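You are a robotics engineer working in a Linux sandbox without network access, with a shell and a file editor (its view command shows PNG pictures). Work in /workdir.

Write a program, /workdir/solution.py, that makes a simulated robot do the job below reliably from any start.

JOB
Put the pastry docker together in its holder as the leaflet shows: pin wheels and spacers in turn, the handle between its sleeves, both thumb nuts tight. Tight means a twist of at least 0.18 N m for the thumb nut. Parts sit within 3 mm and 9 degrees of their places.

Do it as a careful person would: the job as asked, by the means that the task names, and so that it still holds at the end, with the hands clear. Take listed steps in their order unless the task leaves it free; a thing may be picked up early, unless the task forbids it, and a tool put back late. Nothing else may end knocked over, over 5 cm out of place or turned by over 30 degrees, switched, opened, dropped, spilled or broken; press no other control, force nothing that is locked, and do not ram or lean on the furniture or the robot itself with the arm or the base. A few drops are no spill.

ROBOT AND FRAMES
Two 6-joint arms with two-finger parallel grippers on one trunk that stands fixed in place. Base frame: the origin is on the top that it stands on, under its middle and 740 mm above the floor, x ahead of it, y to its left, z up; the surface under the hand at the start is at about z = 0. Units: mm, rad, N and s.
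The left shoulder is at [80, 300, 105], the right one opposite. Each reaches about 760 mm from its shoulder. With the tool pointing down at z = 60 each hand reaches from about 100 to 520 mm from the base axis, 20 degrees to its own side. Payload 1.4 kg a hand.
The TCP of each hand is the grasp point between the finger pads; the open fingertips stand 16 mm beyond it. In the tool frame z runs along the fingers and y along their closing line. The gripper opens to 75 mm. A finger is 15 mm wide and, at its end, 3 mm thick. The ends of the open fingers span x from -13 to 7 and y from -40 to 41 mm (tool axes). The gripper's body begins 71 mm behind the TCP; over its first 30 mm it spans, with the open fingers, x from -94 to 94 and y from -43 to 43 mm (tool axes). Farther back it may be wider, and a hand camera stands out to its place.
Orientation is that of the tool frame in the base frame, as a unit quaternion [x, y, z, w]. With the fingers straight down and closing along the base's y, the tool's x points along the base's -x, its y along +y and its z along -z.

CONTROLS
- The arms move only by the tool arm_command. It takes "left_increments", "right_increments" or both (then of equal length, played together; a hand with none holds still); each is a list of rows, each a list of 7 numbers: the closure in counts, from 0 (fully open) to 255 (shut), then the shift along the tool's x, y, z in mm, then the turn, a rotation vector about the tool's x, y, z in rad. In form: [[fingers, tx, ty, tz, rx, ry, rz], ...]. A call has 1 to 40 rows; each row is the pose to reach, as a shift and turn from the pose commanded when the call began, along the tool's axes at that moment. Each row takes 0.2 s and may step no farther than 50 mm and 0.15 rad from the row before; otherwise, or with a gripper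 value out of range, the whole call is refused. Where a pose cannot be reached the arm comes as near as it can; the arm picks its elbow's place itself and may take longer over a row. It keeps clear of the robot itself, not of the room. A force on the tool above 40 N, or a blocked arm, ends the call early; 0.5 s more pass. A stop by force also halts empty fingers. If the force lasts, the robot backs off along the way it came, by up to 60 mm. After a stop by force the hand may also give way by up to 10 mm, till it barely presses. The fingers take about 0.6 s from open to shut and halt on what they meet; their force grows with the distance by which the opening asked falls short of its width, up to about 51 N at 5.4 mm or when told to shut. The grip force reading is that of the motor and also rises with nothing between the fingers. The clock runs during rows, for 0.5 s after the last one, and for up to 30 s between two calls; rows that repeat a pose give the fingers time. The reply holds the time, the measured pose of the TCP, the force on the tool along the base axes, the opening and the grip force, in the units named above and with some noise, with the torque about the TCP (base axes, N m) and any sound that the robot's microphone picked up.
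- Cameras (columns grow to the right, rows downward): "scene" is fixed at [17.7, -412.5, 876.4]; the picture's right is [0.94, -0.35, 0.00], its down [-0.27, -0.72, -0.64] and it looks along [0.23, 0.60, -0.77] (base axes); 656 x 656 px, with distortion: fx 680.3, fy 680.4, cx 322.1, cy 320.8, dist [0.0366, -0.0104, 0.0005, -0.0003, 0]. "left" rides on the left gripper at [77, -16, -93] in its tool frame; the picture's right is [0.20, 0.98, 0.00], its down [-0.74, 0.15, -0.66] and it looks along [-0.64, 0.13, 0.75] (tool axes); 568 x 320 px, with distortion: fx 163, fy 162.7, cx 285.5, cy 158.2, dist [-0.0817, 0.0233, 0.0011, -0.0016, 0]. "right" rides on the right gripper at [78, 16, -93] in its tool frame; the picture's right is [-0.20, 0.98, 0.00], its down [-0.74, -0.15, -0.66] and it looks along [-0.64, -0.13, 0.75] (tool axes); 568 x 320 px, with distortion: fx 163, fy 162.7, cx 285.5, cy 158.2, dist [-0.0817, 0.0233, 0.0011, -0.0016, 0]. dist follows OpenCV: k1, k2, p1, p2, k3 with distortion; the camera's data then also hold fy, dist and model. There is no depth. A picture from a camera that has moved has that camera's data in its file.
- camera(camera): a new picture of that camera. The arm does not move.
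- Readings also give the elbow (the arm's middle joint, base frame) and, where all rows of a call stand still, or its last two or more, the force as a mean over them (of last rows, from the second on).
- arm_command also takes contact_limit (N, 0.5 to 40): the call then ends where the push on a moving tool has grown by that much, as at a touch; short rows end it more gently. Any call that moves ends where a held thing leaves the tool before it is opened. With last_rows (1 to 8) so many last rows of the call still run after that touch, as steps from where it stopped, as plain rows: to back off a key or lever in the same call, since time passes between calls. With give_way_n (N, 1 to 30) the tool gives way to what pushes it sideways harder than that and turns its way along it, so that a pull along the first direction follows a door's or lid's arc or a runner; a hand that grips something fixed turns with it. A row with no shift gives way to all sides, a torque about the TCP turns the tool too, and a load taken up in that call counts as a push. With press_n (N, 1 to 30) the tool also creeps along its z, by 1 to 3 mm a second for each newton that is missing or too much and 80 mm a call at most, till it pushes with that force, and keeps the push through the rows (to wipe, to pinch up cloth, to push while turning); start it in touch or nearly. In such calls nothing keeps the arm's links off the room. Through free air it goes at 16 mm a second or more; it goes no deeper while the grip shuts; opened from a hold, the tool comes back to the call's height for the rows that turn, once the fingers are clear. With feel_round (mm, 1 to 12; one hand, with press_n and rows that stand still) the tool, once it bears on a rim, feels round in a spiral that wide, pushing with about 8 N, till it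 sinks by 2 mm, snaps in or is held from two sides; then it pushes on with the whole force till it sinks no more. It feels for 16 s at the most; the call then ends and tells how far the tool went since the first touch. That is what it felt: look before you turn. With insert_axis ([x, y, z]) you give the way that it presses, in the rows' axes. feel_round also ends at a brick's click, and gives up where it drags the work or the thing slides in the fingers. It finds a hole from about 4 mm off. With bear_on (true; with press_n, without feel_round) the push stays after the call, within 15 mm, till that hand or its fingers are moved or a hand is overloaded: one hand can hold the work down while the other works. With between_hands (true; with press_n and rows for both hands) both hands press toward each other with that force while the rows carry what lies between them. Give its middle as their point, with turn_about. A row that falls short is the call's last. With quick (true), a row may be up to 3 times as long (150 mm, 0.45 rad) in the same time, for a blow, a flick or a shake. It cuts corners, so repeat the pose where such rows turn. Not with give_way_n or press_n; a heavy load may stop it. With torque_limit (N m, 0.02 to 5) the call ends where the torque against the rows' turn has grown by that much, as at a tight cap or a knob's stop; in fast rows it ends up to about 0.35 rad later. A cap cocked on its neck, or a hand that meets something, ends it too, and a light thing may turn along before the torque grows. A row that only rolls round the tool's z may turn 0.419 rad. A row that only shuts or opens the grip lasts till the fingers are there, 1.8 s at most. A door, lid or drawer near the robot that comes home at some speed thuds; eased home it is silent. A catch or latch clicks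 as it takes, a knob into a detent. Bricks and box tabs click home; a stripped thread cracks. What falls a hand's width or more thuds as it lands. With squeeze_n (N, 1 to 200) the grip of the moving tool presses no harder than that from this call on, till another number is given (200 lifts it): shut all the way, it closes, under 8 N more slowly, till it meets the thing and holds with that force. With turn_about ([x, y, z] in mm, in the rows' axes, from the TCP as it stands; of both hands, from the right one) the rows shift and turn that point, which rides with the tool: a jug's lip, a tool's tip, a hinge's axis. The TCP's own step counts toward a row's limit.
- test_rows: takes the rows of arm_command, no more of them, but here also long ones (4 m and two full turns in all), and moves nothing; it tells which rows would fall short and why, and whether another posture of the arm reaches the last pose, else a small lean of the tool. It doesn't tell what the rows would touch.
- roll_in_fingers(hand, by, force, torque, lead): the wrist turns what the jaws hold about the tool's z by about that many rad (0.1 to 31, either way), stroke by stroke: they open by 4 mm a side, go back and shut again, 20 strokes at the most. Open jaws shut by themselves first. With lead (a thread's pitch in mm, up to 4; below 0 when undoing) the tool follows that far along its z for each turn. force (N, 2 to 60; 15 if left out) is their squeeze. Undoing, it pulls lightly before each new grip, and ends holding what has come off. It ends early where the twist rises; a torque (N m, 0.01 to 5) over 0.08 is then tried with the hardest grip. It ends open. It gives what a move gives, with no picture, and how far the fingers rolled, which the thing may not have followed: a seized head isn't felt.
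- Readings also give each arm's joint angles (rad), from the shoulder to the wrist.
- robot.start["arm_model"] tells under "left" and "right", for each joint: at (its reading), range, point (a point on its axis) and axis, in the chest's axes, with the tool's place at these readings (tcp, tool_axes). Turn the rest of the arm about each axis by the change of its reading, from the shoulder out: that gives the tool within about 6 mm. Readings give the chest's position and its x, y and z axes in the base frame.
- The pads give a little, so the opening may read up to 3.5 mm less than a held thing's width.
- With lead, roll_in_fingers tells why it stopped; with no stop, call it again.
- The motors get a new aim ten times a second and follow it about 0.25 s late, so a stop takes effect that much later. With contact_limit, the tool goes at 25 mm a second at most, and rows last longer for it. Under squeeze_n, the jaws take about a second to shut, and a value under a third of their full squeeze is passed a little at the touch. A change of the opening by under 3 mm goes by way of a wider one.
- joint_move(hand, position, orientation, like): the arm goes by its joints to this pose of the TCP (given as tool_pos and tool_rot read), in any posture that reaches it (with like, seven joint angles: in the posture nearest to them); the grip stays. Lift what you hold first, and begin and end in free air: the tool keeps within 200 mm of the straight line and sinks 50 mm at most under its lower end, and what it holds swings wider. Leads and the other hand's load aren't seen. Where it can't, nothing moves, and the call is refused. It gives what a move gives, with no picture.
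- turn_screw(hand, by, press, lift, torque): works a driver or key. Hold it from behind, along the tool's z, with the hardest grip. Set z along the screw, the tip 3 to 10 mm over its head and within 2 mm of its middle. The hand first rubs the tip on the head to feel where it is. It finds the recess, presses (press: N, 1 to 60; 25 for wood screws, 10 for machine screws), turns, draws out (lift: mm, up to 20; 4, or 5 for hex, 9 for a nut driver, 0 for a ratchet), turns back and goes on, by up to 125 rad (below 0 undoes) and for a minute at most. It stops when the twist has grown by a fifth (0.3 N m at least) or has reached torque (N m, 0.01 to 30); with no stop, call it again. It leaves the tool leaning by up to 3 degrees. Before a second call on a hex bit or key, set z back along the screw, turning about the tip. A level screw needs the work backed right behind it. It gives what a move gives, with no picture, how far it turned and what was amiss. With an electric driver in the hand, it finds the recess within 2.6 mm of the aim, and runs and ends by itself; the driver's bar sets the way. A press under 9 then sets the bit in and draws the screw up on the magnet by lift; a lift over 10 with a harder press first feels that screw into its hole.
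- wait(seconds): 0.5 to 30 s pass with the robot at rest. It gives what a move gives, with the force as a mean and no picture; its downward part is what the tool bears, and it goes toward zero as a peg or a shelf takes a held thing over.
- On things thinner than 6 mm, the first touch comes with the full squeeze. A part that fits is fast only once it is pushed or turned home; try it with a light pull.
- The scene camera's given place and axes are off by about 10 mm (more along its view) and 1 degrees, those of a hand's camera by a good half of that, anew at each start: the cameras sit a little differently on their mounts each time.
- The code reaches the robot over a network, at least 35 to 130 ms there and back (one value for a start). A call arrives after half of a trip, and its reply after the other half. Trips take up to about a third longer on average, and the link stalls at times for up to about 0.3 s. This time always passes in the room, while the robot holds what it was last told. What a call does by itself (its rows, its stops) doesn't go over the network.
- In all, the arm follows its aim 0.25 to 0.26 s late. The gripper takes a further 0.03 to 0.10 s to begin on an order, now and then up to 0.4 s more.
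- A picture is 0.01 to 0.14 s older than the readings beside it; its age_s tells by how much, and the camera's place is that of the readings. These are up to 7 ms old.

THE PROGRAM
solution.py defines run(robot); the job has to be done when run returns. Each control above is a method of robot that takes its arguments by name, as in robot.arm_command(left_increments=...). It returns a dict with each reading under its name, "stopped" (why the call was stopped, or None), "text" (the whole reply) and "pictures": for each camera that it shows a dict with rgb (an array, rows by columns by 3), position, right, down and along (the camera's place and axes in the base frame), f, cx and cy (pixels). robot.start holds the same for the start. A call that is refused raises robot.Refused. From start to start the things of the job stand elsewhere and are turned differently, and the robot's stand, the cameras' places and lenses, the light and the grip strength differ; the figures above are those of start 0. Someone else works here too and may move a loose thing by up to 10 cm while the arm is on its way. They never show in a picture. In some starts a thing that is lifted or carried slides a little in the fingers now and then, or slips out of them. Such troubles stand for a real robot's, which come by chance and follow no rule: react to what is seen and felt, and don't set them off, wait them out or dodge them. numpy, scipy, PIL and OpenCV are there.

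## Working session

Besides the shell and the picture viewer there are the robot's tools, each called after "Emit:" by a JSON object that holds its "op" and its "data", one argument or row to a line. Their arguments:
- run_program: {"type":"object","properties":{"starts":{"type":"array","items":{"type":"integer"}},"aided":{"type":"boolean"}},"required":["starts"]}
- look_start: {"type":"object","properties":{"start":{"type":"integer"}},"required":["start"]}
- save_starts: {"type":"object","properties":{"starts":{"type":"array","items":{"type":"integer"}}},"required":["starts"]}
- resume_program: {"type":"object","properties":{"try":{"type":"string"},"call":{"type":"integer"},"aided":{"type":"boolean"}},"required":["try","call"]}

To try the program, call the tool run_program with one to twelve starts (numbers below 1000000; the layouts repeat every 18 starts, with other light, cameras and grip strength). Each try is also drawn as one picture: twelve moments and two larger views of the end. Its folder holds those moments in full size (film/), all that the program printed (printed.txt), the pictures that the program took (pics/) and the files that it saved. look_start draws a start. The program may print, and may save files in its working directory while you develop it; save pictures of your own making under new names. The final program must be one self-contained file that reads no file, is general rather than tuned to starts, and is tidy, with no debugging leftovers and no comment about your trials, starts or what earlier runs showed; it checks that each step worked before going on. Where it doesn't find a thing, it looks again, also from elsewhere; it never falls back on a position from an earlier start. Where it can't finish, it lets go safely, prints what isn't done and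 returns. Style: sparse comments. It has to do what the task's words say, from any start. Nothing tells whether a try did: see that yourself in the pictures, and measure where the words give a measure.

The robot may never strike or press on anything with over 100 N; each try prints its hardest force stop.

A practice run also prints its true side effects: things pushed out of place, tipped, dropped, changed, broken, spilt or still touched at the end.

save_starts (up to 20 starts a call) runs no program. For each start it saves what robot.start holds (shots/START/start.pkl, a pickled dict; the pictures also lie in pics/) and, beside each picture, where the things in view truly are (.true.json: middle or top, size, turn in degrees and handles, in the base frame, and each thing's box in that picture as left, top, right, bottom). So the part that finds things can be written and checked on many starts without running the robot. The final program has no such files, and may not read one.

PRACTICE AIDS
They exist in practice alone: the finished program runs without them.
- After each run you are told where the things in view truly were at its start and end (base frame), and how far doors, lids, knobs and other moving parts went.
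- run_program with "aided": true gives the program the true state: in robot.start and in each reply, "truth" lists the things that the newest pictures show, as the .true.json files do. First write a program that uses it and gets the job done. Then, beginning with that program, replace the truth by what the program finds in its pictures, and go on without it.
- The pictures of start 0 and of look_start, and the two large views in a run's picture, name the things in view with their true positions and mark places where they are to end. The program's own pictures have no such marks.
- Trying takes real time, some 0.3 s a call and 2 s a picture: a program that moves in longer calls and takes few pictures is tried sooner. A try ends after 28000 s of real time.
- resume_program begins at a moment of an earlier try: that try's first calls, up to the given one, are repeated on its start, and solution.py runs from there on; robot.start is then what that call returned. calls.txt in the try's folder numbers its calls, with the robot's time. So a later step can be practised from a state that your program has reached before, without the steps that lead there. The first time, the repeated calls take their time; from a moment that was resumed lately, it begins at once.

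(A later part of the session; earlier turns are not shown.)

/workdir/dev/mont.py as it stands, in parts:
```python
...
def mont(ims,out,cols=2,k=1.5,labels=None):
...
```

```bash
cd /workdir; ls; ls dev runs v | head -100; cat dev/kin0.py dev/probe_lib.py
```

```text
dev
pics
runs
shots
solution.py
start0
v
dev:
D4.pkl
__pycache__
ba.py
ba0.pkl
ba1.pkl
ba2.py
cal1.py
cal12.pkl
cal2.py
cal3.py
cal4.py
crops.py
fing0.py
fing1.py
kin0.py
mont.py
p1.py
p2.py
p3.py
p4.py
probe_lib.py
vis0.py

runs:
002_start1
003_start12
004_start12
005_start12
006_start12
006_start9

v:
a.png
b.png
c.png
m0.png
m1.png
m2.png
import numpy as np
from scipy.spatial.transform import Rotation as Ro
def rot(v):
    v=np.asarray(v,float); a=np.sqrt(v@v)
    if a<1e-12: return np.eye(3)
    x,y,z=v/a; K=np.array([[0,-z,y],[z,0,-x],[-y,x,0]])
    return np.eye(3)+np.sin(a)*K+(1-np.cos(a))*K@K
def rv(R): return Ro.from_matrix(R).as_rotvec()
class Kin:
    def __init__(s,m,chest):
        k=[0,1,3,4,5,6]
        s.q0=np.array(m['at'])[k]; s.lo,s.hi=np.array(m['range'])[k].T
        s.pt=np.array(m['point'])[k]+chest; a=np.array(m['axis'])[k]; s.ax=a/np.linalg.norm(a,axis=1)[:,None]
        s.tcp=np.array(m['tcp'])+chest; s.R=Ro.from_matrix(np.array(m['tool_axes']).T).as_matrix()
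    def fk(s,q,jac=False):
        R=np.eye(3);t=np.zeros(3);P=[];A=[]
        for i in range(6):
            P.append(R@s.pt[i]+t);A.append(R@s.ax[i])
            Ri=rot(s.ax[i]*(q[i]-s.q0[i])); t=t+R@(s.pt[i]-Ri@s.pt[i]); R=R@Ri
        p=R@s.tcp+t
        if jac:
            P=np.array(P);A=np.array(A)
            return p,R@s.R,np.vstack([np.cross(A,p-P).T,A.T])
        return p,R@s.R
    def ik(s,p,R,q=None):
        q=s.q0.copy() if q is None else q.copy()
        for i in range(60):
            a,A,J=s.fk(q,True); e=np.r_[p-a,rv(R@A.T)*200]; J[3:]*=200
            if np.abs(e).max()<.02: return q
            d=np.linalg.solve(J.T@J+25*np.eye(6),J.T@e); q=q+d*min(1,.4/np.abs(d).max())
        return None
    def margin(s,q): return -9 if q is None else np.minimum(q-s.lo,s.hi-q).min()
import numpy as np, pickle, time, os, sys, json
sys.path.insert(0,'/workdir/dev')
from kin0 import *
np.set_printoptions(precision=2,suppress=True,linewidth=200)
DOWN=np.diag([-1.,1,-1])
def Rz(a): return rot([0,0,np.radians(a)])
def Ry(a): return rot([0,np.radians(a),0])
def Rx(a): return rot([np.radians(a),0,0])
BASE={'left':np.array([60.,300,0]),'right':np.array([60.,-300,0])}
def radial(h,p,tilt=0,roll=0,lean=0):
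    d=np.array(p)-BASE[h]
    return Rz(np.degrees(np.arctan2(d[1],d[0])))@Ry(-tilt)@Rx(lean)@Rz(roll)@DOWN
class Bot:
    def __init__(s,robot):
        s.r=robot; s.last=robot.start; s.log=[('start',{},robot.start)]
        s.cmd={h:s.pose(h) for h in('left','right')}; s.grip={'left':0,'right':0}
        m=robot.start.get('arm_model') or pickle.load(open('/workdir/shots/12/start.pkl','rb'))['arm_model']
        s.kin={h:Kin(m[h],np.array([0,0,105.])) for h in s.cmd}; s.verbose=True
    def q(s,h): return np.array(s.last[h+'_joint angles'])[[0,1,3,4,5,6]]
    def pose(s,h): return np.array(s.last[h+'_tool_pos']),Ro.from_quat(s.last[h+'_tool_rot']).as_matrix()
    def call(s,name,**k):
        t=time.time(); r=getattr(s.r,name)(**k)
        s.log.append((name,k,r))
        if 'left_tool_pos' in r: s.last=r
        s.dt=time.time()-t
        return r
    def ok(s,h,p,R,m=.02):
        K=s.kin[h]; q=K.ik(np.array(p,float),R,s.q(h))
        if K.margin(q)<m: q=K.ik(np.array(p,float),R)
        return q if K.margin(q)>m else None
    def go(s,h,p=None,R=None,grip=None,step=35,astep=.12,hold=1,joint=False,**k):
        p0,R0=s.cmd[h]; K=s.kin[h]
        p=p0 if p is None else np.array(p,float); R=R0 if R is None else R
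        if grip is not None: s.grip[h]=grip
        d=p-p0; w=rv(R0.T@R)
        n=max(1,int(np.ceil(max(np.linalg.norm(d)/step,np.linalg.norm(w)/astep))))
        q1=s.ok(h,p,R,.005)
        if q1 is None: print('UNREACHABLE',p); return None
        path=[(p0+d*(i+1)/n,R0@rot(w*(i+1)/n)) for i in range(n)]
        if joint or any(s.ok(h,a,A,.003) is None for a,A in path):
            q0=K.ik(p0,R0,s.q(h)); n=int(n*1.4)+1
            path=[K.fk(q0+(q1-q0)*(i+1)/n) for i in range(n)]
        path+=[(p,R)]*hold
        rows=[[s.grip[h],*map(float,R0.T@(a-p0)),*map(float,rv(R0.T@A))] for a,A in path]
        r=s.call('arm_command',**{h+'_increments':rows},**k)
        s.cmd[h]=(p,R)
        q,Q=s.pose(h)
        ex=s.extra(r)
        if r['stopped'] or 'out of reach' in r['text']: s.cmd[h]=(q,Q)
        if s.verbose: print(f"#{len(s.log)-1} t{r['time']:.1f}",h[0],'cmd',p,'err',q-p,np.degrees(rv(Q@R.T)),'F',np.array(r[h+'_contact_force']),'w',r[h+'_grip_width'],r['stopped'] or '',ex)
        return r
    def extra(s,r):
        return [l for l in r['text'].split('\n') if not l.startswith(('time:','left_','right_','chest ')) and 'joints allow' not in l] or ''
    def cam(s,c):
        r=s.call('camera',camera=c); s.truth=r.get('truth'); return r['pictures'][c]
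    def save(s):
        pickle.dump(s.log,open('log.pkl','wb'))
```

```bash
cd /workdir; cat dev/vis0.py dev/ba.py dev/cal4.py dev/mont.py
```

```text
import numpy as np, cv2
from kin0 import rot, rv
def pose(p=(0,0,0),R=None):
    T=np.eye(4); T[:3,3]=p
    if R is not None: T[:3,:3]=R
    return T
def inv(T): return pose(-T[:3,:3].T@T[:3,3],T[:3,:3].T)
def apply(T,P): return P@T[:3,:3].T+T[:3,3]
def twist(x): return pose(x[:3],rot(x[3:6]))
def yawed(p,a): return pose(p,rot([0,0,a]))
class View:
    def __init__(s,pic):
        s.rgb=pic['rgb']; s.img=cv2.GaussianBlur(pic['rgb'].astype(np.float32),(0,0),.5)
        R=np.array([pic['right'],pic['down'],pic['along']]).T; u,_,v=np.linalg.svd(R)
        s.T=pose(pic['position'],u@v); s.f=np.array([pic['f'],pic.get('fy',pic['f'])]); s.c=np.array([pic['cx'],pic['cy']]); s.dist=np.array(pic['dist'],float)
        s.h,s.w=s.img.shape[:2]; s.free=np.ones((s.h,s.w),bool); s.free[:3]=s.free[-3:]=False; s.free[:,:3]=s.free[:,-3:]=False
    def project(s,P):
        z=np.maximum(P[...,2],1e-3); x=np.clip(P[...,0]/z,-9,9); y=np.clip(P[...,1]/z,-9,9); k1,k2,p1,p2,k3=s.dist
        r=x*x+y*y; g=1+r*(k1+r*(k2+r*k3))
        return np.stack([x*g+2*p1*x*y+p2*(r+2*x*x),y*g+p1*(r+2*y*y)+2*p2*x*y],-1)*s.f+s.c
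    def rays(s,uv):
        uv=np.asarray(uv,float); K=np.array([[s.f[0],0,s.c[0]],[0,s.f[1],s.c[1]],[0,0,1]])
        n=cv2.undistortPointsIter(uv.reshape(-1,1,2),K,s.dist,None,None,(3,40,1e-6)).reshape(uv.shape)
        return np.concatenate([n,np.ones(uv.shape[:-1]+(1,))],-1)
    def sees(s,uv):
        i=np.clip(np.round(uv),0,[s.w-1,s.h-1]).astype(int); return s.free[i[...,1],i[...,0]]
    def sample(s,uv,img=None):
        uv=uv.astype(np.float32); return cv2.remap(s.img if img is None else img,uv[...,0],uv[...,1],cv2.INTER_CUBIC,borderMode=cv2.BORDER_REPLICATE)
def circle(d,n=32,c=(0,0),a0=0):
    a=np.arange(n)*2*np.pi/n+a0; return np.c_[np.cos(a),np.sin(a)]*d/2+c
def rect(a,b,r=0,c=(0,0)):
    if not r: return np.array([[a,-b],[a,b],[-a,b],[-a,-b]])/2+c
    o=[]
    for k,(i,j) in enumerate([(1,1),(-1,1),(-1,-1),(1,-1)]):
        t=(k+np.linspace(0,1,6))*np.pi/2; o.append(np.c_[np.cos(t),np.sin(t)]*r+[i*(a/2-r),j*(b/2-r)])
    return np.vstack(o)+c
class Model:
    def __init__(s,step=2.):
        s.step=step; s.E=np.zeros((0,14)); s.solids=[]
    def _edge(s,a,b,n1,n2,sharp,tag,n=None):
        L=np.linalg.norm(b-a); n=n or max(1,int(round(L/s.step))); t=(np.arange(n)+.5)[:,None]/n
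        return np.c_[a+t*(b-a),np.tile(np.r_[(b-a)/L,n1,n2,sharp,tag],(n,1))]
    def prism(s,o,z0,z1,T=np.eye(4),top=None,ends=(1,1),sides=1,tag=0):
        A=apply(T,np.c_[o,np.full(len(o),z0)]); B=apply(T,np.c_[o if top is None else top,np.full(len(o),z1)])
        A2=np.roll(A,-1,0);B2=np.roll(B,-1,0); N=np.cross(A2-A,B-A); N/=np.linalg.norm(N,axis=1)[:,None]; z=T[:3,2]; E=[s.E]
        for i in range(len(o)):
            if ends[0]: E.append(s._edge(A[i],A2[i],N[i],-z,ends[0]==1,tag))
            if ends[1]: E.append(s._edge(B[i],B2[i],N[i],z,ends[1]==1,tag))
            if sides: E.append(s._edge(A[i],B[i],N[i],N[i-1],sides==1 and N[i]@N[i-1]<.5,tag))
        s.E=np.vstack(E); NN=np.vstack([N,-z,z]); s.solids.append((NN,np.r_[(N*A).sum(1),-z@A[0],z@B[0]])); return s
    def line(s,o,z,T=np.eye(4),tag=0,up=1):
        A=apply(T,np.c_[o,np.full(len(o),z)]); n=T[:3,2]*up
        s.E=np.vstack([s.E]+[s._edge(A[i],A[(i+1)%len(o)],n,n,1,tag) for i in range(len(o))]); return s
    def add(s,m,T=np.eye(4),edges=True):
        R=T[:3,:3]
        if edges:
            E=m.E.copy(); E[:,:3]=apply(T,E[:,:3])
            for k in(3,6,9): E[:,k:k+3]=E[:,k:k+3]@R.T
            s.E=np.vstack([s.E,E])
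        s.solids+=[(N@R.T,d+N@R.T@T[:3,3]) for N,d in m.solids]; return s
    def hides(s,P,eye,eps=.25):
        D=eye-P; out=np.zeros(len(P),bool)
        for N,d in s.solids:
            a=D@N.T; b=d-eps-P@N.T
            with np.errstate(divide='ignore',invalid='ignore'): t=b/a
            out|=np.maximum(np.where(a<0,t,0).max(1),0)<np.minimum(np.where(a>=0,t,1).min(1),1)
        return out
    def visible(s,eye):
        E=s.E; D=eye-E[:,:3]; D/=np.linalg.norm(D,axis=1)[:,None]
        a=(D*E[:,6:9]).sum(1); b=(D*E[:,9:12]).sum(1)
        i=np.flatnonzero((a*b<0)|((E[:,12]>0)&(np.minimum(a,b)>.1)))
        return i[~s.hides(E[i,:3],eye)]
def outline(view,m,T,idx=None):
    """T: model to camera"""
    if idx is None: idx=m.visible(inv(T)[:3,3])
    P=apply(T,m.E[idx,:3]); uv=view.project(P); t=view.project(P+.05*m.E[idx,3:6]@T[:3,:3].T)-uv
    t/=np.linalg.norm(t,axis=1)[:,None]+1e-9; k=view.sees(uv)&(P[:,2]>15)
    return idx[k],uv[k],np.c_[t[k,1],-t[k,0]]
def profile(view,uv,n,r,img=None):
    o=np.arange(-r-1,r+1.01,.5); I=view.sample(uv[:,None]+o[None,:,None]*n[:,None],img)
    G=I[:,2:]-I[:,:-2]
    return o[1:-1],(np.sqrt((G*G).sum(2)) if G.ndim==3 else np.abs(G))
def peaks(o,G,at,sig,floor=6):
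    a,b,c=G[:,:-2],G[:,1:-1],G[:,2:]; pk=(b>=a)&(b>c)&(b>floor)
    x=o[1:-1]+.25*(a-c)/np.minimum(a-2*b+c,-1e-6)*pk
    sc=pk*np.minimum(b,60)**.7*np.exp(-.5*((x-at[:,None])/sig)**2); j=sc.argmax(1); k=np.arange(len(G))
    return x[k,j],np.where(sc[k,j]>1e-3,np.minimum(b[k,j]/30,1),0)
def draw(view,items,k=3,box=None):
    im=cv2.resize(view.rgb[:,:,::-1],None,fx=k,fy=k,interpolation=cv2.INTER_CUBIC)
    for m,T,*col in items:
        _,uv,_=outline(view,m,T)
        for u in (uv+.5)*k-.5: im[int(round(u[1])),int(round(u[0]))]=col[0] if col else (0,255,0)
    return im if box is None else im[max(0,int(box[1]*k)):int(box[3]*k),max(0,int(box[0]*k)):int(box[2]*k)]
def fit(view,m,T,radii=(10,6,3,2,1.5),sig=(20,20,20,.2,.2,.2),basis=None):
    """refines T (model to camera); twist applied in the camera frame"""
    x=np.zeros(6); T0=T; W=1/np.array(sig)**2
    for r in radii:
        T=twist(x)@T0; idx,uv,n=outline(view,m,T)
        if len(idx)<10: return T,0,None
        o,G=profile(view,uv,n,np.ceil(r*1.5)); P=m.E[idx,:3]
        f=lambda x:((view.project(apply(twist(x)@T0,P))-uv)*n).sum(1)
        J=np.array([(f(x+e)-f(x))/e.max() for e in np.diag([.01]*3+[1e-4]*3)]).T; at=np.zeros(len(P)); 
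        for it in range(5):
            d,w=peaks(o,G,at,r*.7); e=d-at; w=w/(1+(e/(r*.3))**2)**2/(.3*r)**2
            H=J.T@(J*w[:,None])+np.diag(W); x=x+np.linalg.solve(H,J.T@(w*e)-W*x); at=f(x)
    good=(np.abs(e)<.7)&(w>0)
    return twist(x)@T0,good.mean(),np.linalg.inv(H)
import pickle,sys,json,glob
from vis0 import *
from kin0 import *
from mont import mont
import vis0
np.set_printoptions(precision=2,suppress=True,linewidth=200)
things=json.load(open('../shots/12/pics/000_scene.true.json'))['things']
class FModel(Model):
    rec=None; pos=0; mode=None
    def _edge(s,a,b,n1,n2,sharp,tag,n=None):
        if FModel.mode=='rec':
            n=max(1,int(round(np.linalg.norm(b-a)/s.step))); FModel.rec.append(n)
        elif FModel.mode=='play': n=FModel.rec[FModel.pos]; FModel.pos+=1
        return Model._edge(s,a,b,n1,n2,sharp,tag,n)
def ring(D,d,h,n=32): return FModel().prism(circle(D,n),0,h).line(circle(d,16),h)
ALONGX=pose(R=rot([0,np.pi/2,0]))
def wheel(P):
    m=FModel().prism(circle(P['w_D'],32),0,14).line(circle(P['w_d'],16),14)
    for k in range(16):
        T=yawed([0,0,7+P['w_z']*(1 if k%2 else -1)],k*np.pi/8)@ALONGX
        m.prism(circle(P['w_p0'],8),P['w_D']/2,P['w_R'],T,top=circle(P['w_p1'],8),ends=(0,2),sides=2)
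    return m
def plate(P): return FModel().prism(rect(86,30,P['p_r']),0,5).line(circle(P['p_d'],12,(P['p_s']/2,0)),5).line(circle(P['p_d'],12,(-P['p_s']/2,0)),5)
def holder(P):
    m=FModel().prism(rect(P['h_L'],P['h_W'],P['h_r']),3,P['h_H'],ends=(0,1)).prism(rect(P['h_L'],P['h_W']),0,P['h_t'],ends=(2,1))
    m.line(circle(P['h_d1'],20,(-P['h_s']/2+P['h_o'],P['h_oy'])),P['h_H']).line(circle(P['h_d2'],20,(P['h_s']/2+P['h_o'],P['h_oy'])),P['h_H'])
    m.prism(rect(P['h_tL'],P['h_tW']),0,P['h_t'],ends=(2,1))
    return m
def frame(P):
    m=FModel().prism(rect(86,30,P['p_r']),0,5); s=P['f_s']/2
    m.prism(circle(P['f_d'],24,(-s,0)),5,P['f_l']).prism(rect(P['f_a'],P['f_a'],0,(s,0)),5,P['f_l'])
    for x,d in((-s,P['f_d1']),(s,P['f_d2'])):
        m.prism(circle(P['f_sd'],16,(x,0)),P['f_l'],P['f_top'],ends=(0,1))
        m.prism(circle(d,20,(x,0)),-P['f_fl'],0,ends=(2,1))
        m.prism(circle(d*P['f_k'],20,(x,0)),-P['f_bot'],-P['f_fl'],top=circle(d,20,(x,0)),ends=(2,2))
    return m
def handle(P):
    m=FModel().prism(rect(P['g_a'],P['g_b']),0,P['g_h']).line(rect(P['g_d'],P['g_d']),P['g_h']); T=pose([0,0,P['g_z']])@ALONGX
    xs=[P['g_a']/2,P['g_x1'],P['g_x2'],P['g_x3'],P['g_x4'],P['g_x5']]; ds=[P['g_d0'],P['g_d1'],P['g_d2'],P['g_d3'],P['g_d4'],P['g_d5']]
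    for i in range(5): m.prism(circle(ds[i],24),xs[i],xs[i+1],T,top=circle(ds[i+1],24),ends=(0,2 if i==4 else 0),sides=2)
    return m
P=dict(s_D=22,s_d=11,l_D=23,l_d=17,n_D=26,n_d=7,w_D=32,w_d=11,w_z=3,w_p0=4,w_p1=2.5,w_R=27,p_r=8,p_d=7,p_s=55,h_L=116,h_W=54,h_r=6,h_H=24,h_t=3,h_d1=16,h_d2=13,h_s=55,h_o=0,h_oy=0,h_tL=160,h_tW=22,
 f_s=55,f_d=10,f_a=11,f_l=128,f_sd=6,f_top=144,f_d1=14,f_d2=11.5,f_fl=10,f_k=.55,f_bot=14,
 g_a=24,g_b=24,g_h=22,g_d=12,g_z=12,g_x1=25,g_x2=45,g_x3=90,g_x4=122,g_x5=130,g_d0=15,g_d1=16,g_d2=22,g_d3=25,g_d4=23,g_d5=17)
BUILD={'spacer ring':('s',lambda P:ring(P['s_D'],P['s_d'],12)),'long sleeve':('l',lambda P:ring(P['l_D'],P['l_d'],48)),'thumb nut':('n',lambda P:ring(P['n_D'],P['n_d'],14,12)),
 'pin wheel':('w',wheel),'cheek plate':('p',plate),'holder':('h',holder),'docker frame':('fp',frame),'docker handle':('g',handle)}
OBJ=[]
for t in things:
    T=yawed([*t['centre'][:2],0],np.radians(t['yaw'])); n=t['name']
    if n=='cheek plate': T[2,3]=13
    if n=='docker handle': T=T@pose([-59,0,0])
    if n=='docker frame': T=yawed(t['centre'],np.radians(t['yaw']))@pose(R=rot([-np.pi/2,0,0]))@pose([0,0,-65])
    OBJ.append([n,T,T.copy()])
T=yawed([277,-29,0],-np.pi/2); OBJ.append(['holder',T,T.copy()])
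def loadviews(run,cams=('left','right')):
    L=pickle.load(open(glob.glob(f'/workdir/runs/{run:03d}_*')[0]+'/log.pkl','rb')); out=[]; last=L[0][2]
    for i,(n,k,r) in enumerate(L):
        if 'left_tool_pos' in r: last=r
        if n=='camera' and k['camera'] in cams:
            h=k['camera']; v=View(r['pictures'][h]); v.i=(run,i); v.hand=h; v.q=np.array(last[h+'_joint angles'])[[0,1,3,4,5,6]]; v.width=last[h+'_grip_width']
            v.tool=pose(last[h+'_tool_pos'],Ro.from_quat(last[h+'_tool_rot']).as_matrix()); v.F=np.r_[last[h+'_contact_force'],last[h+'_wrist_torque']]; v.truth=r.get('truth'); out.append(v)
    return out,L
if __name__=='__main__':
    D=pickle.load(open('D4.pkl','rb')); V,L=loadviews(4); V+=[v for v in loadviews(5)[0] if v.i[1]>30]
    K={h:Kin(L[0][2]['arm_model'][h],np.array([0,0,105.])) for h in D}
    X={'left':np.r_[np.radians([-0.47,0.11,0.3,1.05,1.15,-3.53]),5.94,0.31,-0.54,np.radians([-0.39,0.64,0.33])],'right':np.r_[np.radians([0.22,0.77,-0.2,-0.87,-0.46,-3.02]),5.45,4.32,-10.93,np.radians([-0.33,0.8,-1.93])]}
    for v in V:
        h=v.hand; x=X[h]; v.free=D[h][0].free; v.est=pose(*K[h].fk(v.q+x[:6]))@inv(pose(*K[h].fk(v.q)))@v.T@twist(x[6:]); v.prior=v.est.copy()
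    pickle.dump((V,P,OBJ),open('ba0.pkl','wb'))
    W=Model()
    for n,T,_ in OBJ: W.add(BUILD[n][1](P),T)
    ims=[draw(v,[(W,inv(v.est))],3,(130,0,450,200)) for v in V if v.i in[(5,42),(5,78),(5,130),(5,150),(5,166),(4,34)]]
    mont(ims,'../v/a.png',2,1); print([v.i[1] for v in V if v.i[0]==5])
import os; os.environ['OMP_NUM_THREADS']='1'; os.environ['OPENBLAS_NUM_THREADS']='1'
from ba import *
V,P,OBJ=pickle.load(open('ba1.pkl','rb'))
LL={r:pickle.load(open(glob.glob(f'/workdir/runs/{r:03d}_*')[0]+'/log.pkl','rb')) for r in(4,5)}
S=LL[4][0][2]; K={h:Kin(S['arm_model'][h],np.array([0,0,105.])) for h in('left','right')}
def hat(v): return np.array([[0,-v[2],v[1]],[v[2],0,-v[0]],[-v[1],v[0],0]])
def chain(K,q,E):
    T=np.eye(4);F=[]
    for i in range(6):
        T=T@pose(K.pt[i]); F.append(T); T=T@twist(E[i])@pose(R=rot(K.ax[i]*(q[i]-K.q0[i])))@pose(-K.pt[i])
    return T@pose(K.tcp,K.R),F
def grav(K,q):
    T,F=chain(K,q,np.zeros((6,6))); Pp=[f[:3,3] for f in F]; p=T[:3,3]
    c=[Pp[1],(Pp[1]+Pp[2])/2,(Pp[2]+Pp[3])/2,Pp[4],Pp[5],(Pp[5]+p)/2]; m=[0,1.4,1.,.45,.35,.7]
    return np.array([F[i][:3,:3].T@sum(np.cross(c[j]-Pp[i],[0,0,-9.81*m[j]]) for j in range(i,6)) for i in range(6)])/1000
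res={}
for h in K:
    k=K[h]; W=[v for v in V if v.hand==h and v.n>150]
    for v in W:
        L=LL[v.i[0]]; qs=[np.array(r[h+'_joint angles'])[[0,1,3,4,5,6]] for n,_,r in L[:v.i[1]] if 'left_tool_pos' in r]
        v.dq=np.tanh((qs[-1]-qs[-2])/.005); v.g=grav(k,v.q); v.Ai=inv(pose(*k.fk(v.q)))@v.T
        v.C=np.linalg.inv(v.info+np.eye(6)*1e-3)*9+np.diag([.3**2]*3+[.001**2]*3); v.Wt=np.linalg.inv(np.linalg.cholesky(v.C))
    M0=np.mean([v.Ai for v in W],0); u,_,vt=np.linalg.svd(M0[:3,:3]); M0[:3,:3]=u@vt
    def basis(v,use):
        B=[];sg=[]
        def add(j,vec,s): b=np.zeros((6,6)); b[j]=vec; B.append(b); sg.append(s)
        for j in range(6): add(j,np.r_[0,0,0,k.ax[j]],.05)
        if 'tilt' in use:
            for a in(3,4): add(0,np.eye(6)[a],.02)
        if 'pos' in use:
            for a in range(3): add(0,np.eye(6)[a],3)
        if 'comp' in use:
            for j in range(1,6): add(j,np.r_[0,0,0,k.ax[j]]*(v.g[j]@k.ax[j]),.01)
        if 'gbl' in use:
            for j in range(3,6): add(j,np.r_[0,0,0,k.ax[j]]*np.tanh(v.g[j]@k.ax[j]/.03),.01)
        if 'bl' in use:
            for j in range(6): add(j,np.r_[0,0,0,k.ax[j]]*v.dq[j],.01)
        if 'geo' in use:
            for j in range(1,6):
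                for a in range(6): add(j,np.eye(6)[a],1 if a<3 else .005)
        if 'scale' in use:
            for j in range(6): add(j,np.r_[0,0,0,k.ax[j]]*(v.q[j]-k.q0[j]),.01)
        return np.array(B),np.r_[[10]*3,[.03]*3,sg]
    for use in[(),('tilt',),('tilt','pos'),('tilt','pos','bl'),('tilt','pos','bl','comp'),('tilt','pos','bl','gbl'),('tilt','pos','bl','geo'),('tilt','pos','bl','scale'),('bl','geo','comp','scale')]:
        for v in W: v.B,sg=basis(v,use)
        x=np.zeros(len(sg))
        for it in range(6):
            H=np.diag(1/sg**2); g=-x/sg**2; ee=[]; chi=[]
            for v in W:
                T,F=chain(k,v.q,np.tensordot(x[6:],v.B,1)); C=T@M0@twist(x[:6]); E=inv(C)@v.est; e=np.r_[E[:3,3],rv(E[:3,:3])]; J=np.zeros((6,len(x))); J[:,:6]=np.eye(6)
                for j in range(6):
                    A=inv(C)@F[j]; R=A[:3,:3]; Ad=np.block([[R,hat(A[:3,3])@R],[np.zeros((3,3)),R]]); J[:,6:]+=Ad@v.B[:,j].T
                r=v.Wt@e; J=v.Wt@J; w=1/(1+r@r/12); H+=w*J.T@J; g+=w*J.T@r; ee.append(e); chi.append(r@r)
            x=x+np.linalg.solve(H,g)
        ee=np.array(ee); print(h,use,'chi %.1f'%np.median(chi),np.median(np.abs(ee[:,:3]),0)*1.48,np.degrees(np.median(np.abs(ee[:,3:]),0))*1.48)
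        print('     mount',x[:3],np.degrees(x[3:6]),'rest',np.where(sg[6:]>.5,x[6:],np.degrees(x[6:]))[:24])
        if use==('tilt','pos','bl'): res[h]=(M0@twist(x[:6]),x[6:17])
pickle.dump(res,open('cal12.pkl','wb')); print(res)
import sys,cv2,numpy as np,glob,os
def mont(ims,out,cols=2,k=1.5,labels=None):
    o=[]
    for i,im in enumerate(ims):
        im=cv2.resize(im,None,fx=k,fy=k,interpolation=cv2.INTER_CUBIC) if k!=1 else im.copy()
        if labels: cv2.putText(im,str(labels[i]),(5,20),0,.6,(255,0,255),2)
        o.append(im)
    H=max(i.shape[0] for i in o);W=max(i.shape[1] for i in o)
    o=[np.pad(i,((0,H-i.shape[0]),(0,W-i.shape[1]),(0,0))) for i in o]
    while len(o)%cols: o.append(o[0]*0)
    cv2.imwrite(out,np.vstack([np.hstack(o[i:i+cols]) for i in range(0,len(o),cols)]))
if __name__=='__main__':
    run=glob.glob(f'/workdir/runs/{int(sys.argv[1]):03d}_*')[0]; cols=int(sys.argv[2]); k=float(sys.argv[3])
    crop=None; a=sys.argv[4:]
    if a and ',' in a[0]: crop=list(map(int,a[0].split(','))); a=a[1:]
    f=[]
    for x in a:
        if '-' in x:
            lo,hi=map(int,x.split('-')); f+=[g for g in sorted(glob.glob(run+'/pics/*.png'),key=lambda g:int(os.path.basename(g).split('_')[0])) if lo<=int(os.path.basename(g).split('_')[0])<=hi]
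        else: f+=glob.glob(run+f'/pics/{int(x):03d}_*.png')
    ims=[cv2.imread(x) for x in f]
    if crop: ims=[i[crop[1]:crop[3],crop[0]:crop[2]] for i in ims]
    mont(ims,'/workdir/v/a.png',cols,k,[os.path.basename(x)[:-4] for x in f])
```

View /workdir/start0/pics/000_scene.png

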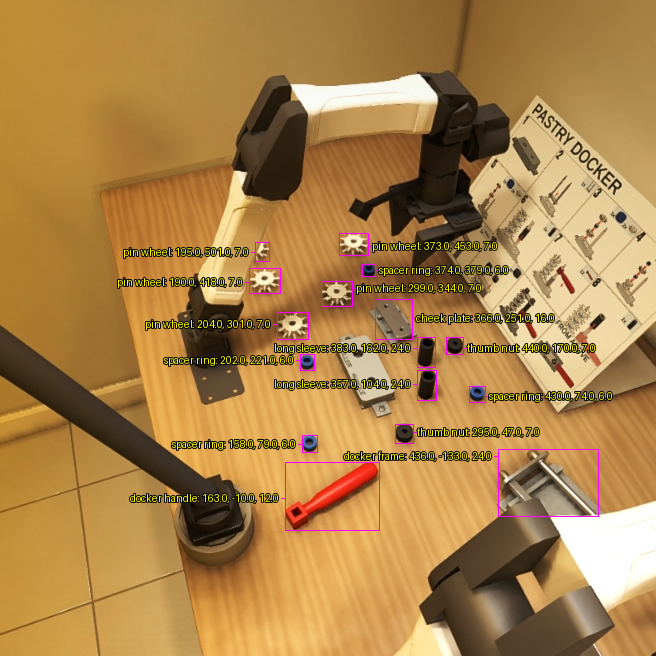

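```bash
cd /workdir; cat > dev/lay.py <<'E'
import json,glob,pickle,numpy as np
for s in range(18):
    T={}
    for f in glob.glob(f'/workdir/shots/{s}/pics/*.true.json'):
        for t in json.load(open(f))['things']: T[(t['name'],tuple(np.round(t['centre'])))]=t
    o={}
    for (n,c),t in T.items(): o.setdefault(n,[]).append((int(c[0]),int(c[1]))+((int(t['yaw']),) if n in('docker frame','docker handle','cheek plate') else ()))
    print(s,'; '.join(f"{k.split()[-1]}:"+' '.join(','.join(map(str,x)) for x in v) for k,v in sorted(o.items())))
E
python3 dev/lay.py; ls runs/005_start12/pics | head -100 | tr '\n' ' '; python3 dev/mont.py 5 2 1.5 20-60 >/dev/null; python3 - <<'E'
import sys; sys.path.insert(0,'/workdir/dev')
from mont import mont
import cv2
mont([cv2.imread(f'/workdir/shots/{s}/pics/000_scene.png') for s in range(18)],'/workdir/v/b.png',6,.5,list(range(18)))
E
```

```text
0 plate:366,251,-86; frame:436,-133,-166; handle:163,-10,14; sleeve:383,162 357,104; wheel:204,301 190,418 195,501 373,453 299,344; ring:158,79 430,74 202,221 374,379; nut:440,170 295,47
1 plate:324,399,-77; frame:328,-9,-161; handle:119,45,-59; sleeve:259,163 436,216; wheel:170,414 116,559 219,640 209,558 346,555; ring:149,240 391,267 248,437 369,475; nut:289,298 378,208
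2 plate:416,225,-116; frame:354,-154,-178; handle:125,6,89; sleeve:342,205 446,146; wheel:156,242 250,318 262,439 344,495 390,354; ring:313,567 121,590 166,467 454,350; nut:261,35 340,60
3 plate:420,105,-76; frame:439,-248,165; handle:266,-112,-99; board:437,-255; sleeve:386,-5 490,-1; wheel:196,187 264,292 290,427 369,341 369,266; ring:448,2 337,158 396,448; nut:374,-52 445,-55
4 plate:445,88,-73; frame:449,-230,180; handle:163,-154,-17; sleeve:380,19 414,-98; wheel:211,111 160,254 189,421 247,304 405,279; ring:463,191 378,79 330,463 470,374; nut:292,-46 306,-164
5 plate:399,375,-70; coil:376,-345; frame:413,75,-175; handle:182,191,-74; sleeve:407,290 434,192; wheel:241,498 239,595 285,726 442,609 451,471; ring:82,690 383,506 151,575 248,801; nut:258,280
6 plate:403,150,-96; frame:442,-253,172; handle:290,-240,-159; board:441,-260; sleeve:430,9 371,12; wheel:266,187 139,180 266,363 436,336 362,242; ring:363,355 155,437 332,171; nut:380,-54 365,-127
7 plate:379,154,-75; frame:398,-231,179; handle:168,-160,-126; sleeve:404,67 465,-55; wheel:192,205 248,292 294,439 417,342 290,203; ring:127,113 462,49 505,362 613,338; nut:426,4 338,-61
8 plate:346,-36,-90; frame:421,-321,165; handle:144,-143,-164; sleeve:409,-47 422,-159; wheel:147,41 250,107 156,285 246,201 386,190; ring:194,-68 356,77 484,338 105,180; nut:261,-129 310,-236
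9 plate:428,33,-76; frame:387,-327,176; handle:175,-352,-91; sleeve:355,-53 482,-121; wheel:175,9 249,106 243,256 350,250 364,139; ring:355,31 351,348 467,228 138,126; nut:342,-159 243,-214
10 plate:417,-83,-125; frame:458,-445,168; handle:209,-391,-151; sleeve:296,-241 428,-267; wheel:250,6 192,84 300,229 474,82 386,50; ring:500,-210 197,-122 419,225 462,0; nut:306,-295 429,-218
11 plate:468,205,-87; frame:427,-134,165; handle:161,-88,137; sleeve:385,100 385,151; wheel:233,311 211,401 204,507 452,447 353,399; ring:148,118 206,202 394,539 369,293; nut:338,84 273,47
12 plate:372,32,-110; frame:437,-329,-180; handle:281,-251,95; sleeve:379,-50 460,-166; wheel:263,105 263,195 183,323 378,257 361,157; ring:152,52 212,-23 122,122 452,134; nut:450,-94 328,-75
13 plate:367,44,-106; frame:445,-336,173; handle:282,-271,-102; sleeve:438,4 487,-93; wheel:174,58 161,222 261,168 441,227 350,156; ring:389,-58 433,-186 212,-77 451,300; nut:275,-163 379,-216
14 plate:371,51,-91; frame:377,-295,-180; handle:273,-131,-51; sleeve:440,-10 435,-163; wheel:184,182 266,250 157,343 296,344 412,229; ring:590,279 215,78 378,450 542,330; nut:381,-106 449,-77
15 plate:446,211,-122; tin:341,-300 341,-395; frame:419,-164,180; handle:266,-43,-75; sleeve:443,91 436,14; wheel:205,229 266,336 419,454 350,314; ring:348,251 338,154 434,330; nut:352,82 255,68
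16 plate:352,69,-61; frame:371,-255,151; handle:234,-116,-67; sleeve:444,-16 472,27; wheel:180,102 251,206 212,397 365,378 371,243; ring:452,334 292,361 430,157 78,73; nut:335,-20 325,-106
17 plate:417,270,-60; frame:449,-53,177; handle:168,128,-137; sleeve:330,240 350,63; wheel:186,286 156,432 221,533 350,549 248,422; ring:421,479 95,560 546,519 340,443; nut:293,143 412,154
000_left.json 000_left.png 000_right.json 000_right.png 000_scene.json 000_scene.png 005_left.json 005_left.png 006_right.json 006_right.png 009_left.json 009_left.png 010_right.json 010_right.png 014_left.json 014_left.png 015_right.json 015_right.png 019_left.json 019_left.png 020_right.json 020_right.png 023_left.json 023_left.png 024_right.json 024_right.png 028_left.json 028_left.png 029_right.json 029_right.png 033_left.json 033_left.png 034_right.json 034_right.png 037_right.json 037_right.png 042_right.json 042_right.png 047_right.json 047_right.png 052_right.json 052_right.png 057_right.json 057_right.png 061_right.json 061_right.png 067_right.json 067_right.png 071_right.json 071_right.png 076_right.json 076_right.png 081_right.json 081_right.png 086_right.json 086_right.png 091_right.json 091_right.png 096_right.json 096_right.png 101_right.json 101_right.png 105_right.json 105_right.png 110_right.json 110_right.png 114_right.json 114_right.png 119_right.json 119_right.png 124_right.json 124_right.png 129_right.json 129_right.png 133_right.json 133_right.png 138_right.json 138_right.png 142_right.json 142_right.png 147_right.json 147_right.png 151_right.json 151_right.png 156_right.json 156_right.png 160_right.json 160_right.png 165_right.json 165_right.png 169_right.json 169_right.png 174_right.json 174_right.png 178_right.json 178_right.png 182_right.json 182_right.png 187_right.json 187_right.png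 
```

View /workdir/v/b.png

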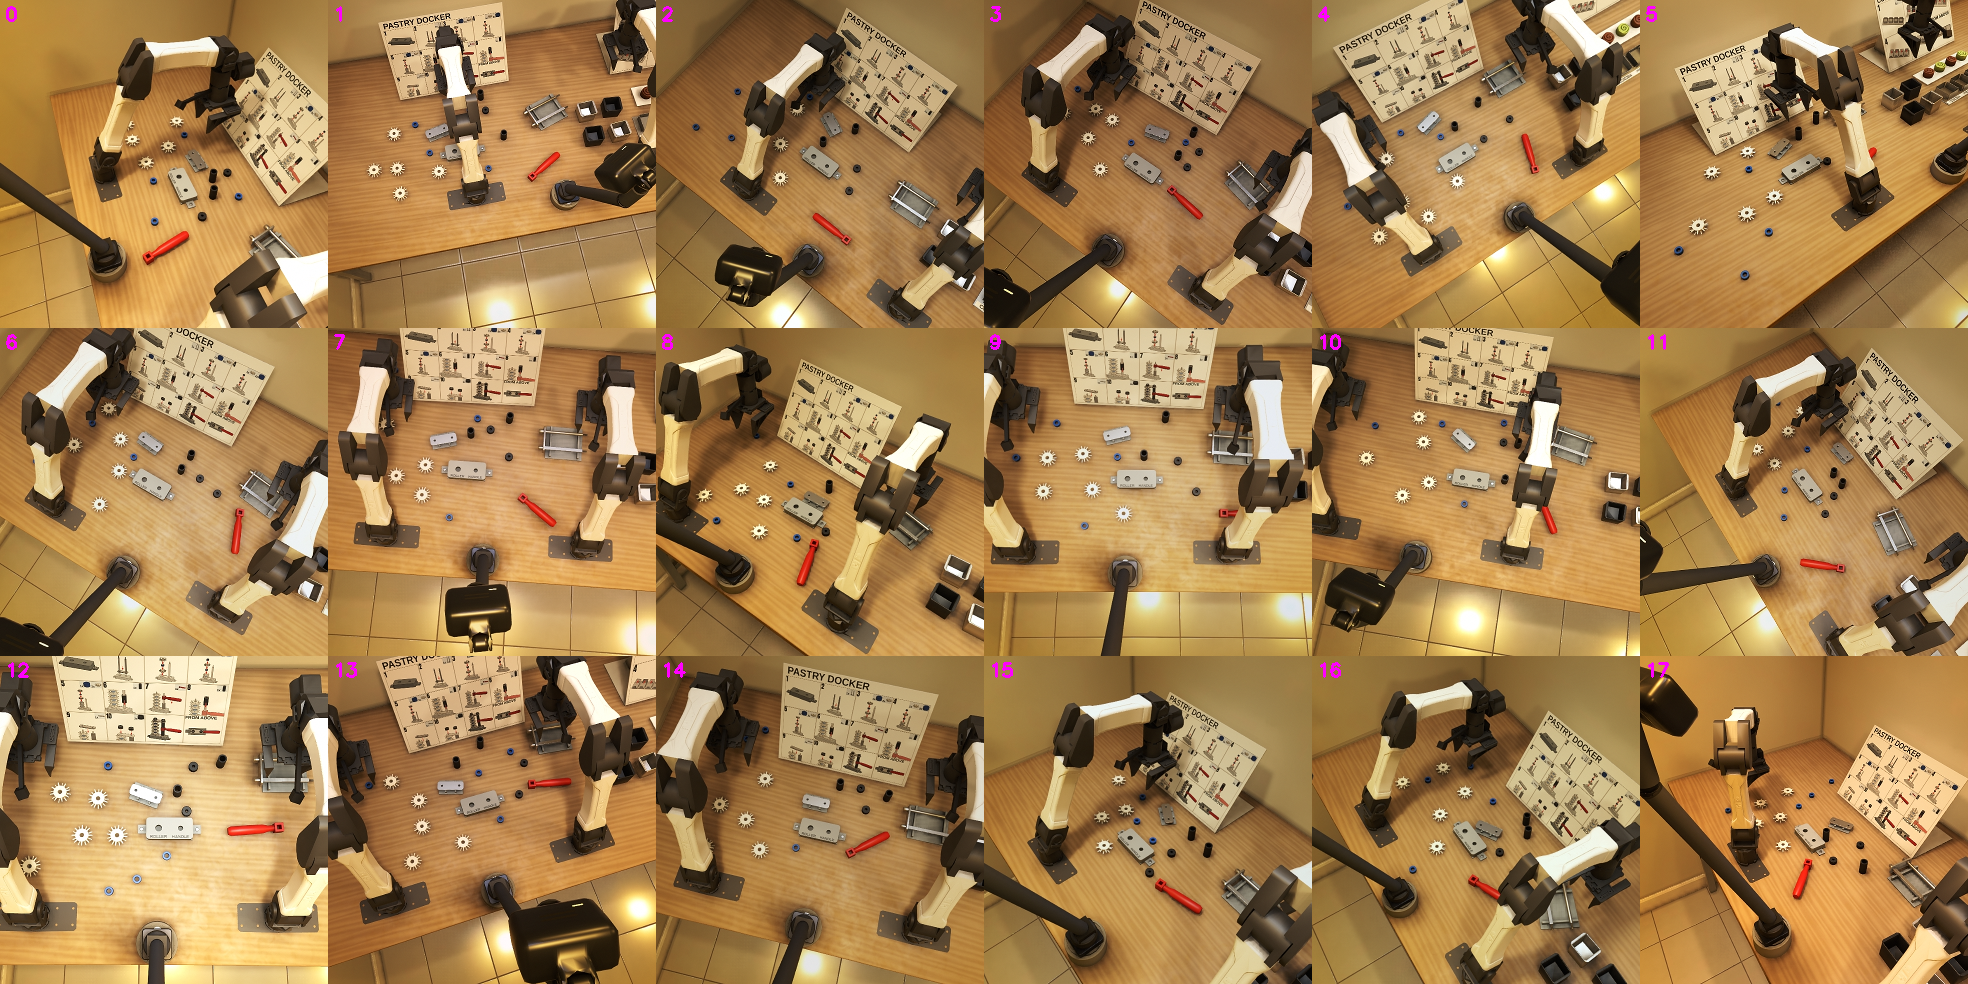

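```bash
cd /workdir; python3 dev/mont.py 5 3 1.15 37 42 52 61 76 86 96 110 124 138 151 165 174 182 187; cat dev/p3.py dev/p4.py
```

```text
def run(robot):
    b=Bot(robot); rng=np.random.default_rng(2); b.verbose=False
    def views(h,P,n,zmin,dist):
        got=0
        for tries in range(3000):
            R=radial(h,P,rng.uniform(-25,45),rng.uniform(-110,110),rng.uniform(-25,25))
            cam=np.array([77.5,16 if h=='right' else -16,-93]); a=np.radians(rng.uniform(8,32))
            p=np.array(P)-R@(cam+rng.uniform(*dist)*np.array([-np.sin(a),0,np.cos(a)]))
            if p[2]<zmin or (p+R@cam)[2]<85 or p[0]>465 or abs(p[1])>400 or b.ok(h,p,R,.03) is None: continue
            if (p+R@np.array([-45,0,-85]))[0]>500: continue
            if not b.go(h,b.cmd[h][0]+[0,0,25]): pass
            if not b.go(h,p+[0,0,25],R): continue
            b.go(h,p,R); b.cam(h); got+=1
            if got==n: break
    try:
        b.go('left',[200,480,140],radial('left',[200,480,0]))
        for g in (0,60,120,180,220,255,0):
            b.go('left',grip=g,hold=4); b.go('right',grip=g,hold=4); b.cam('left'); b.cam('right')
        views('right',[437,-329,24],16,72,(120,190))
        views('right',[437,-265,24],5,75,(120,170))
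        views('right',[281,-290,12],8,60,(120,180))
        views('right',[278,-30,25],10,85,(120,190))
        views('right',[372,32,16],5,85,(140,190))
    finally:
        b.save()
def run(robot):
    b=Bot(robot); rng=np.random.default_rng(2); b.verbose=False
    h='left'
    try:
        for P in ([280,0,190],[280,200,190],[350,100,60]):
            P=np.array(P,float); R=radial(h,P,18)
            for k in range(3):
                b.go(h,P+rng.uniform(-1,1,3)*[30,30,0]+[0,0,20],R)
                b.go(h,P,R,hold=0); print('arrive',b.pose(h)[0]-P)
                for i in range(4):
                    b.call('wait',seconds=.5); print('   wait',b.pose(h)[0]-P,np.array(b.last[h+'_contact_force']))
            for k in range(3):
                b.go(h,P+rng.uniform(-1,1,3)*[30,30,0]+[0,0,20],R)
                b.go(h,P,R,hold=0); print('arrive',b.pose(h)[0]-P)
                for i in range(4):
                    e=P-b.pose(h)[0]; b.go(h,b.cmd[h][0]+e*.8,hold=0); print('   corr',b.pose(h)[0]-P,b.cmd[h][0]-P)
                b.call('wait',seconds=1.5); print('   wait',b.pose(h)[0]-P)
            b.go(h,P+[0,0,10],R)
            for i in range(8):
                b.go(h,P+[0,0,8-2*i],R,hold=0); print('   down',b.pose(h)[0]-b.cmd[h][0],np.array(b.last[h+'_contact_force']))
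    finally:
        b.save()
```

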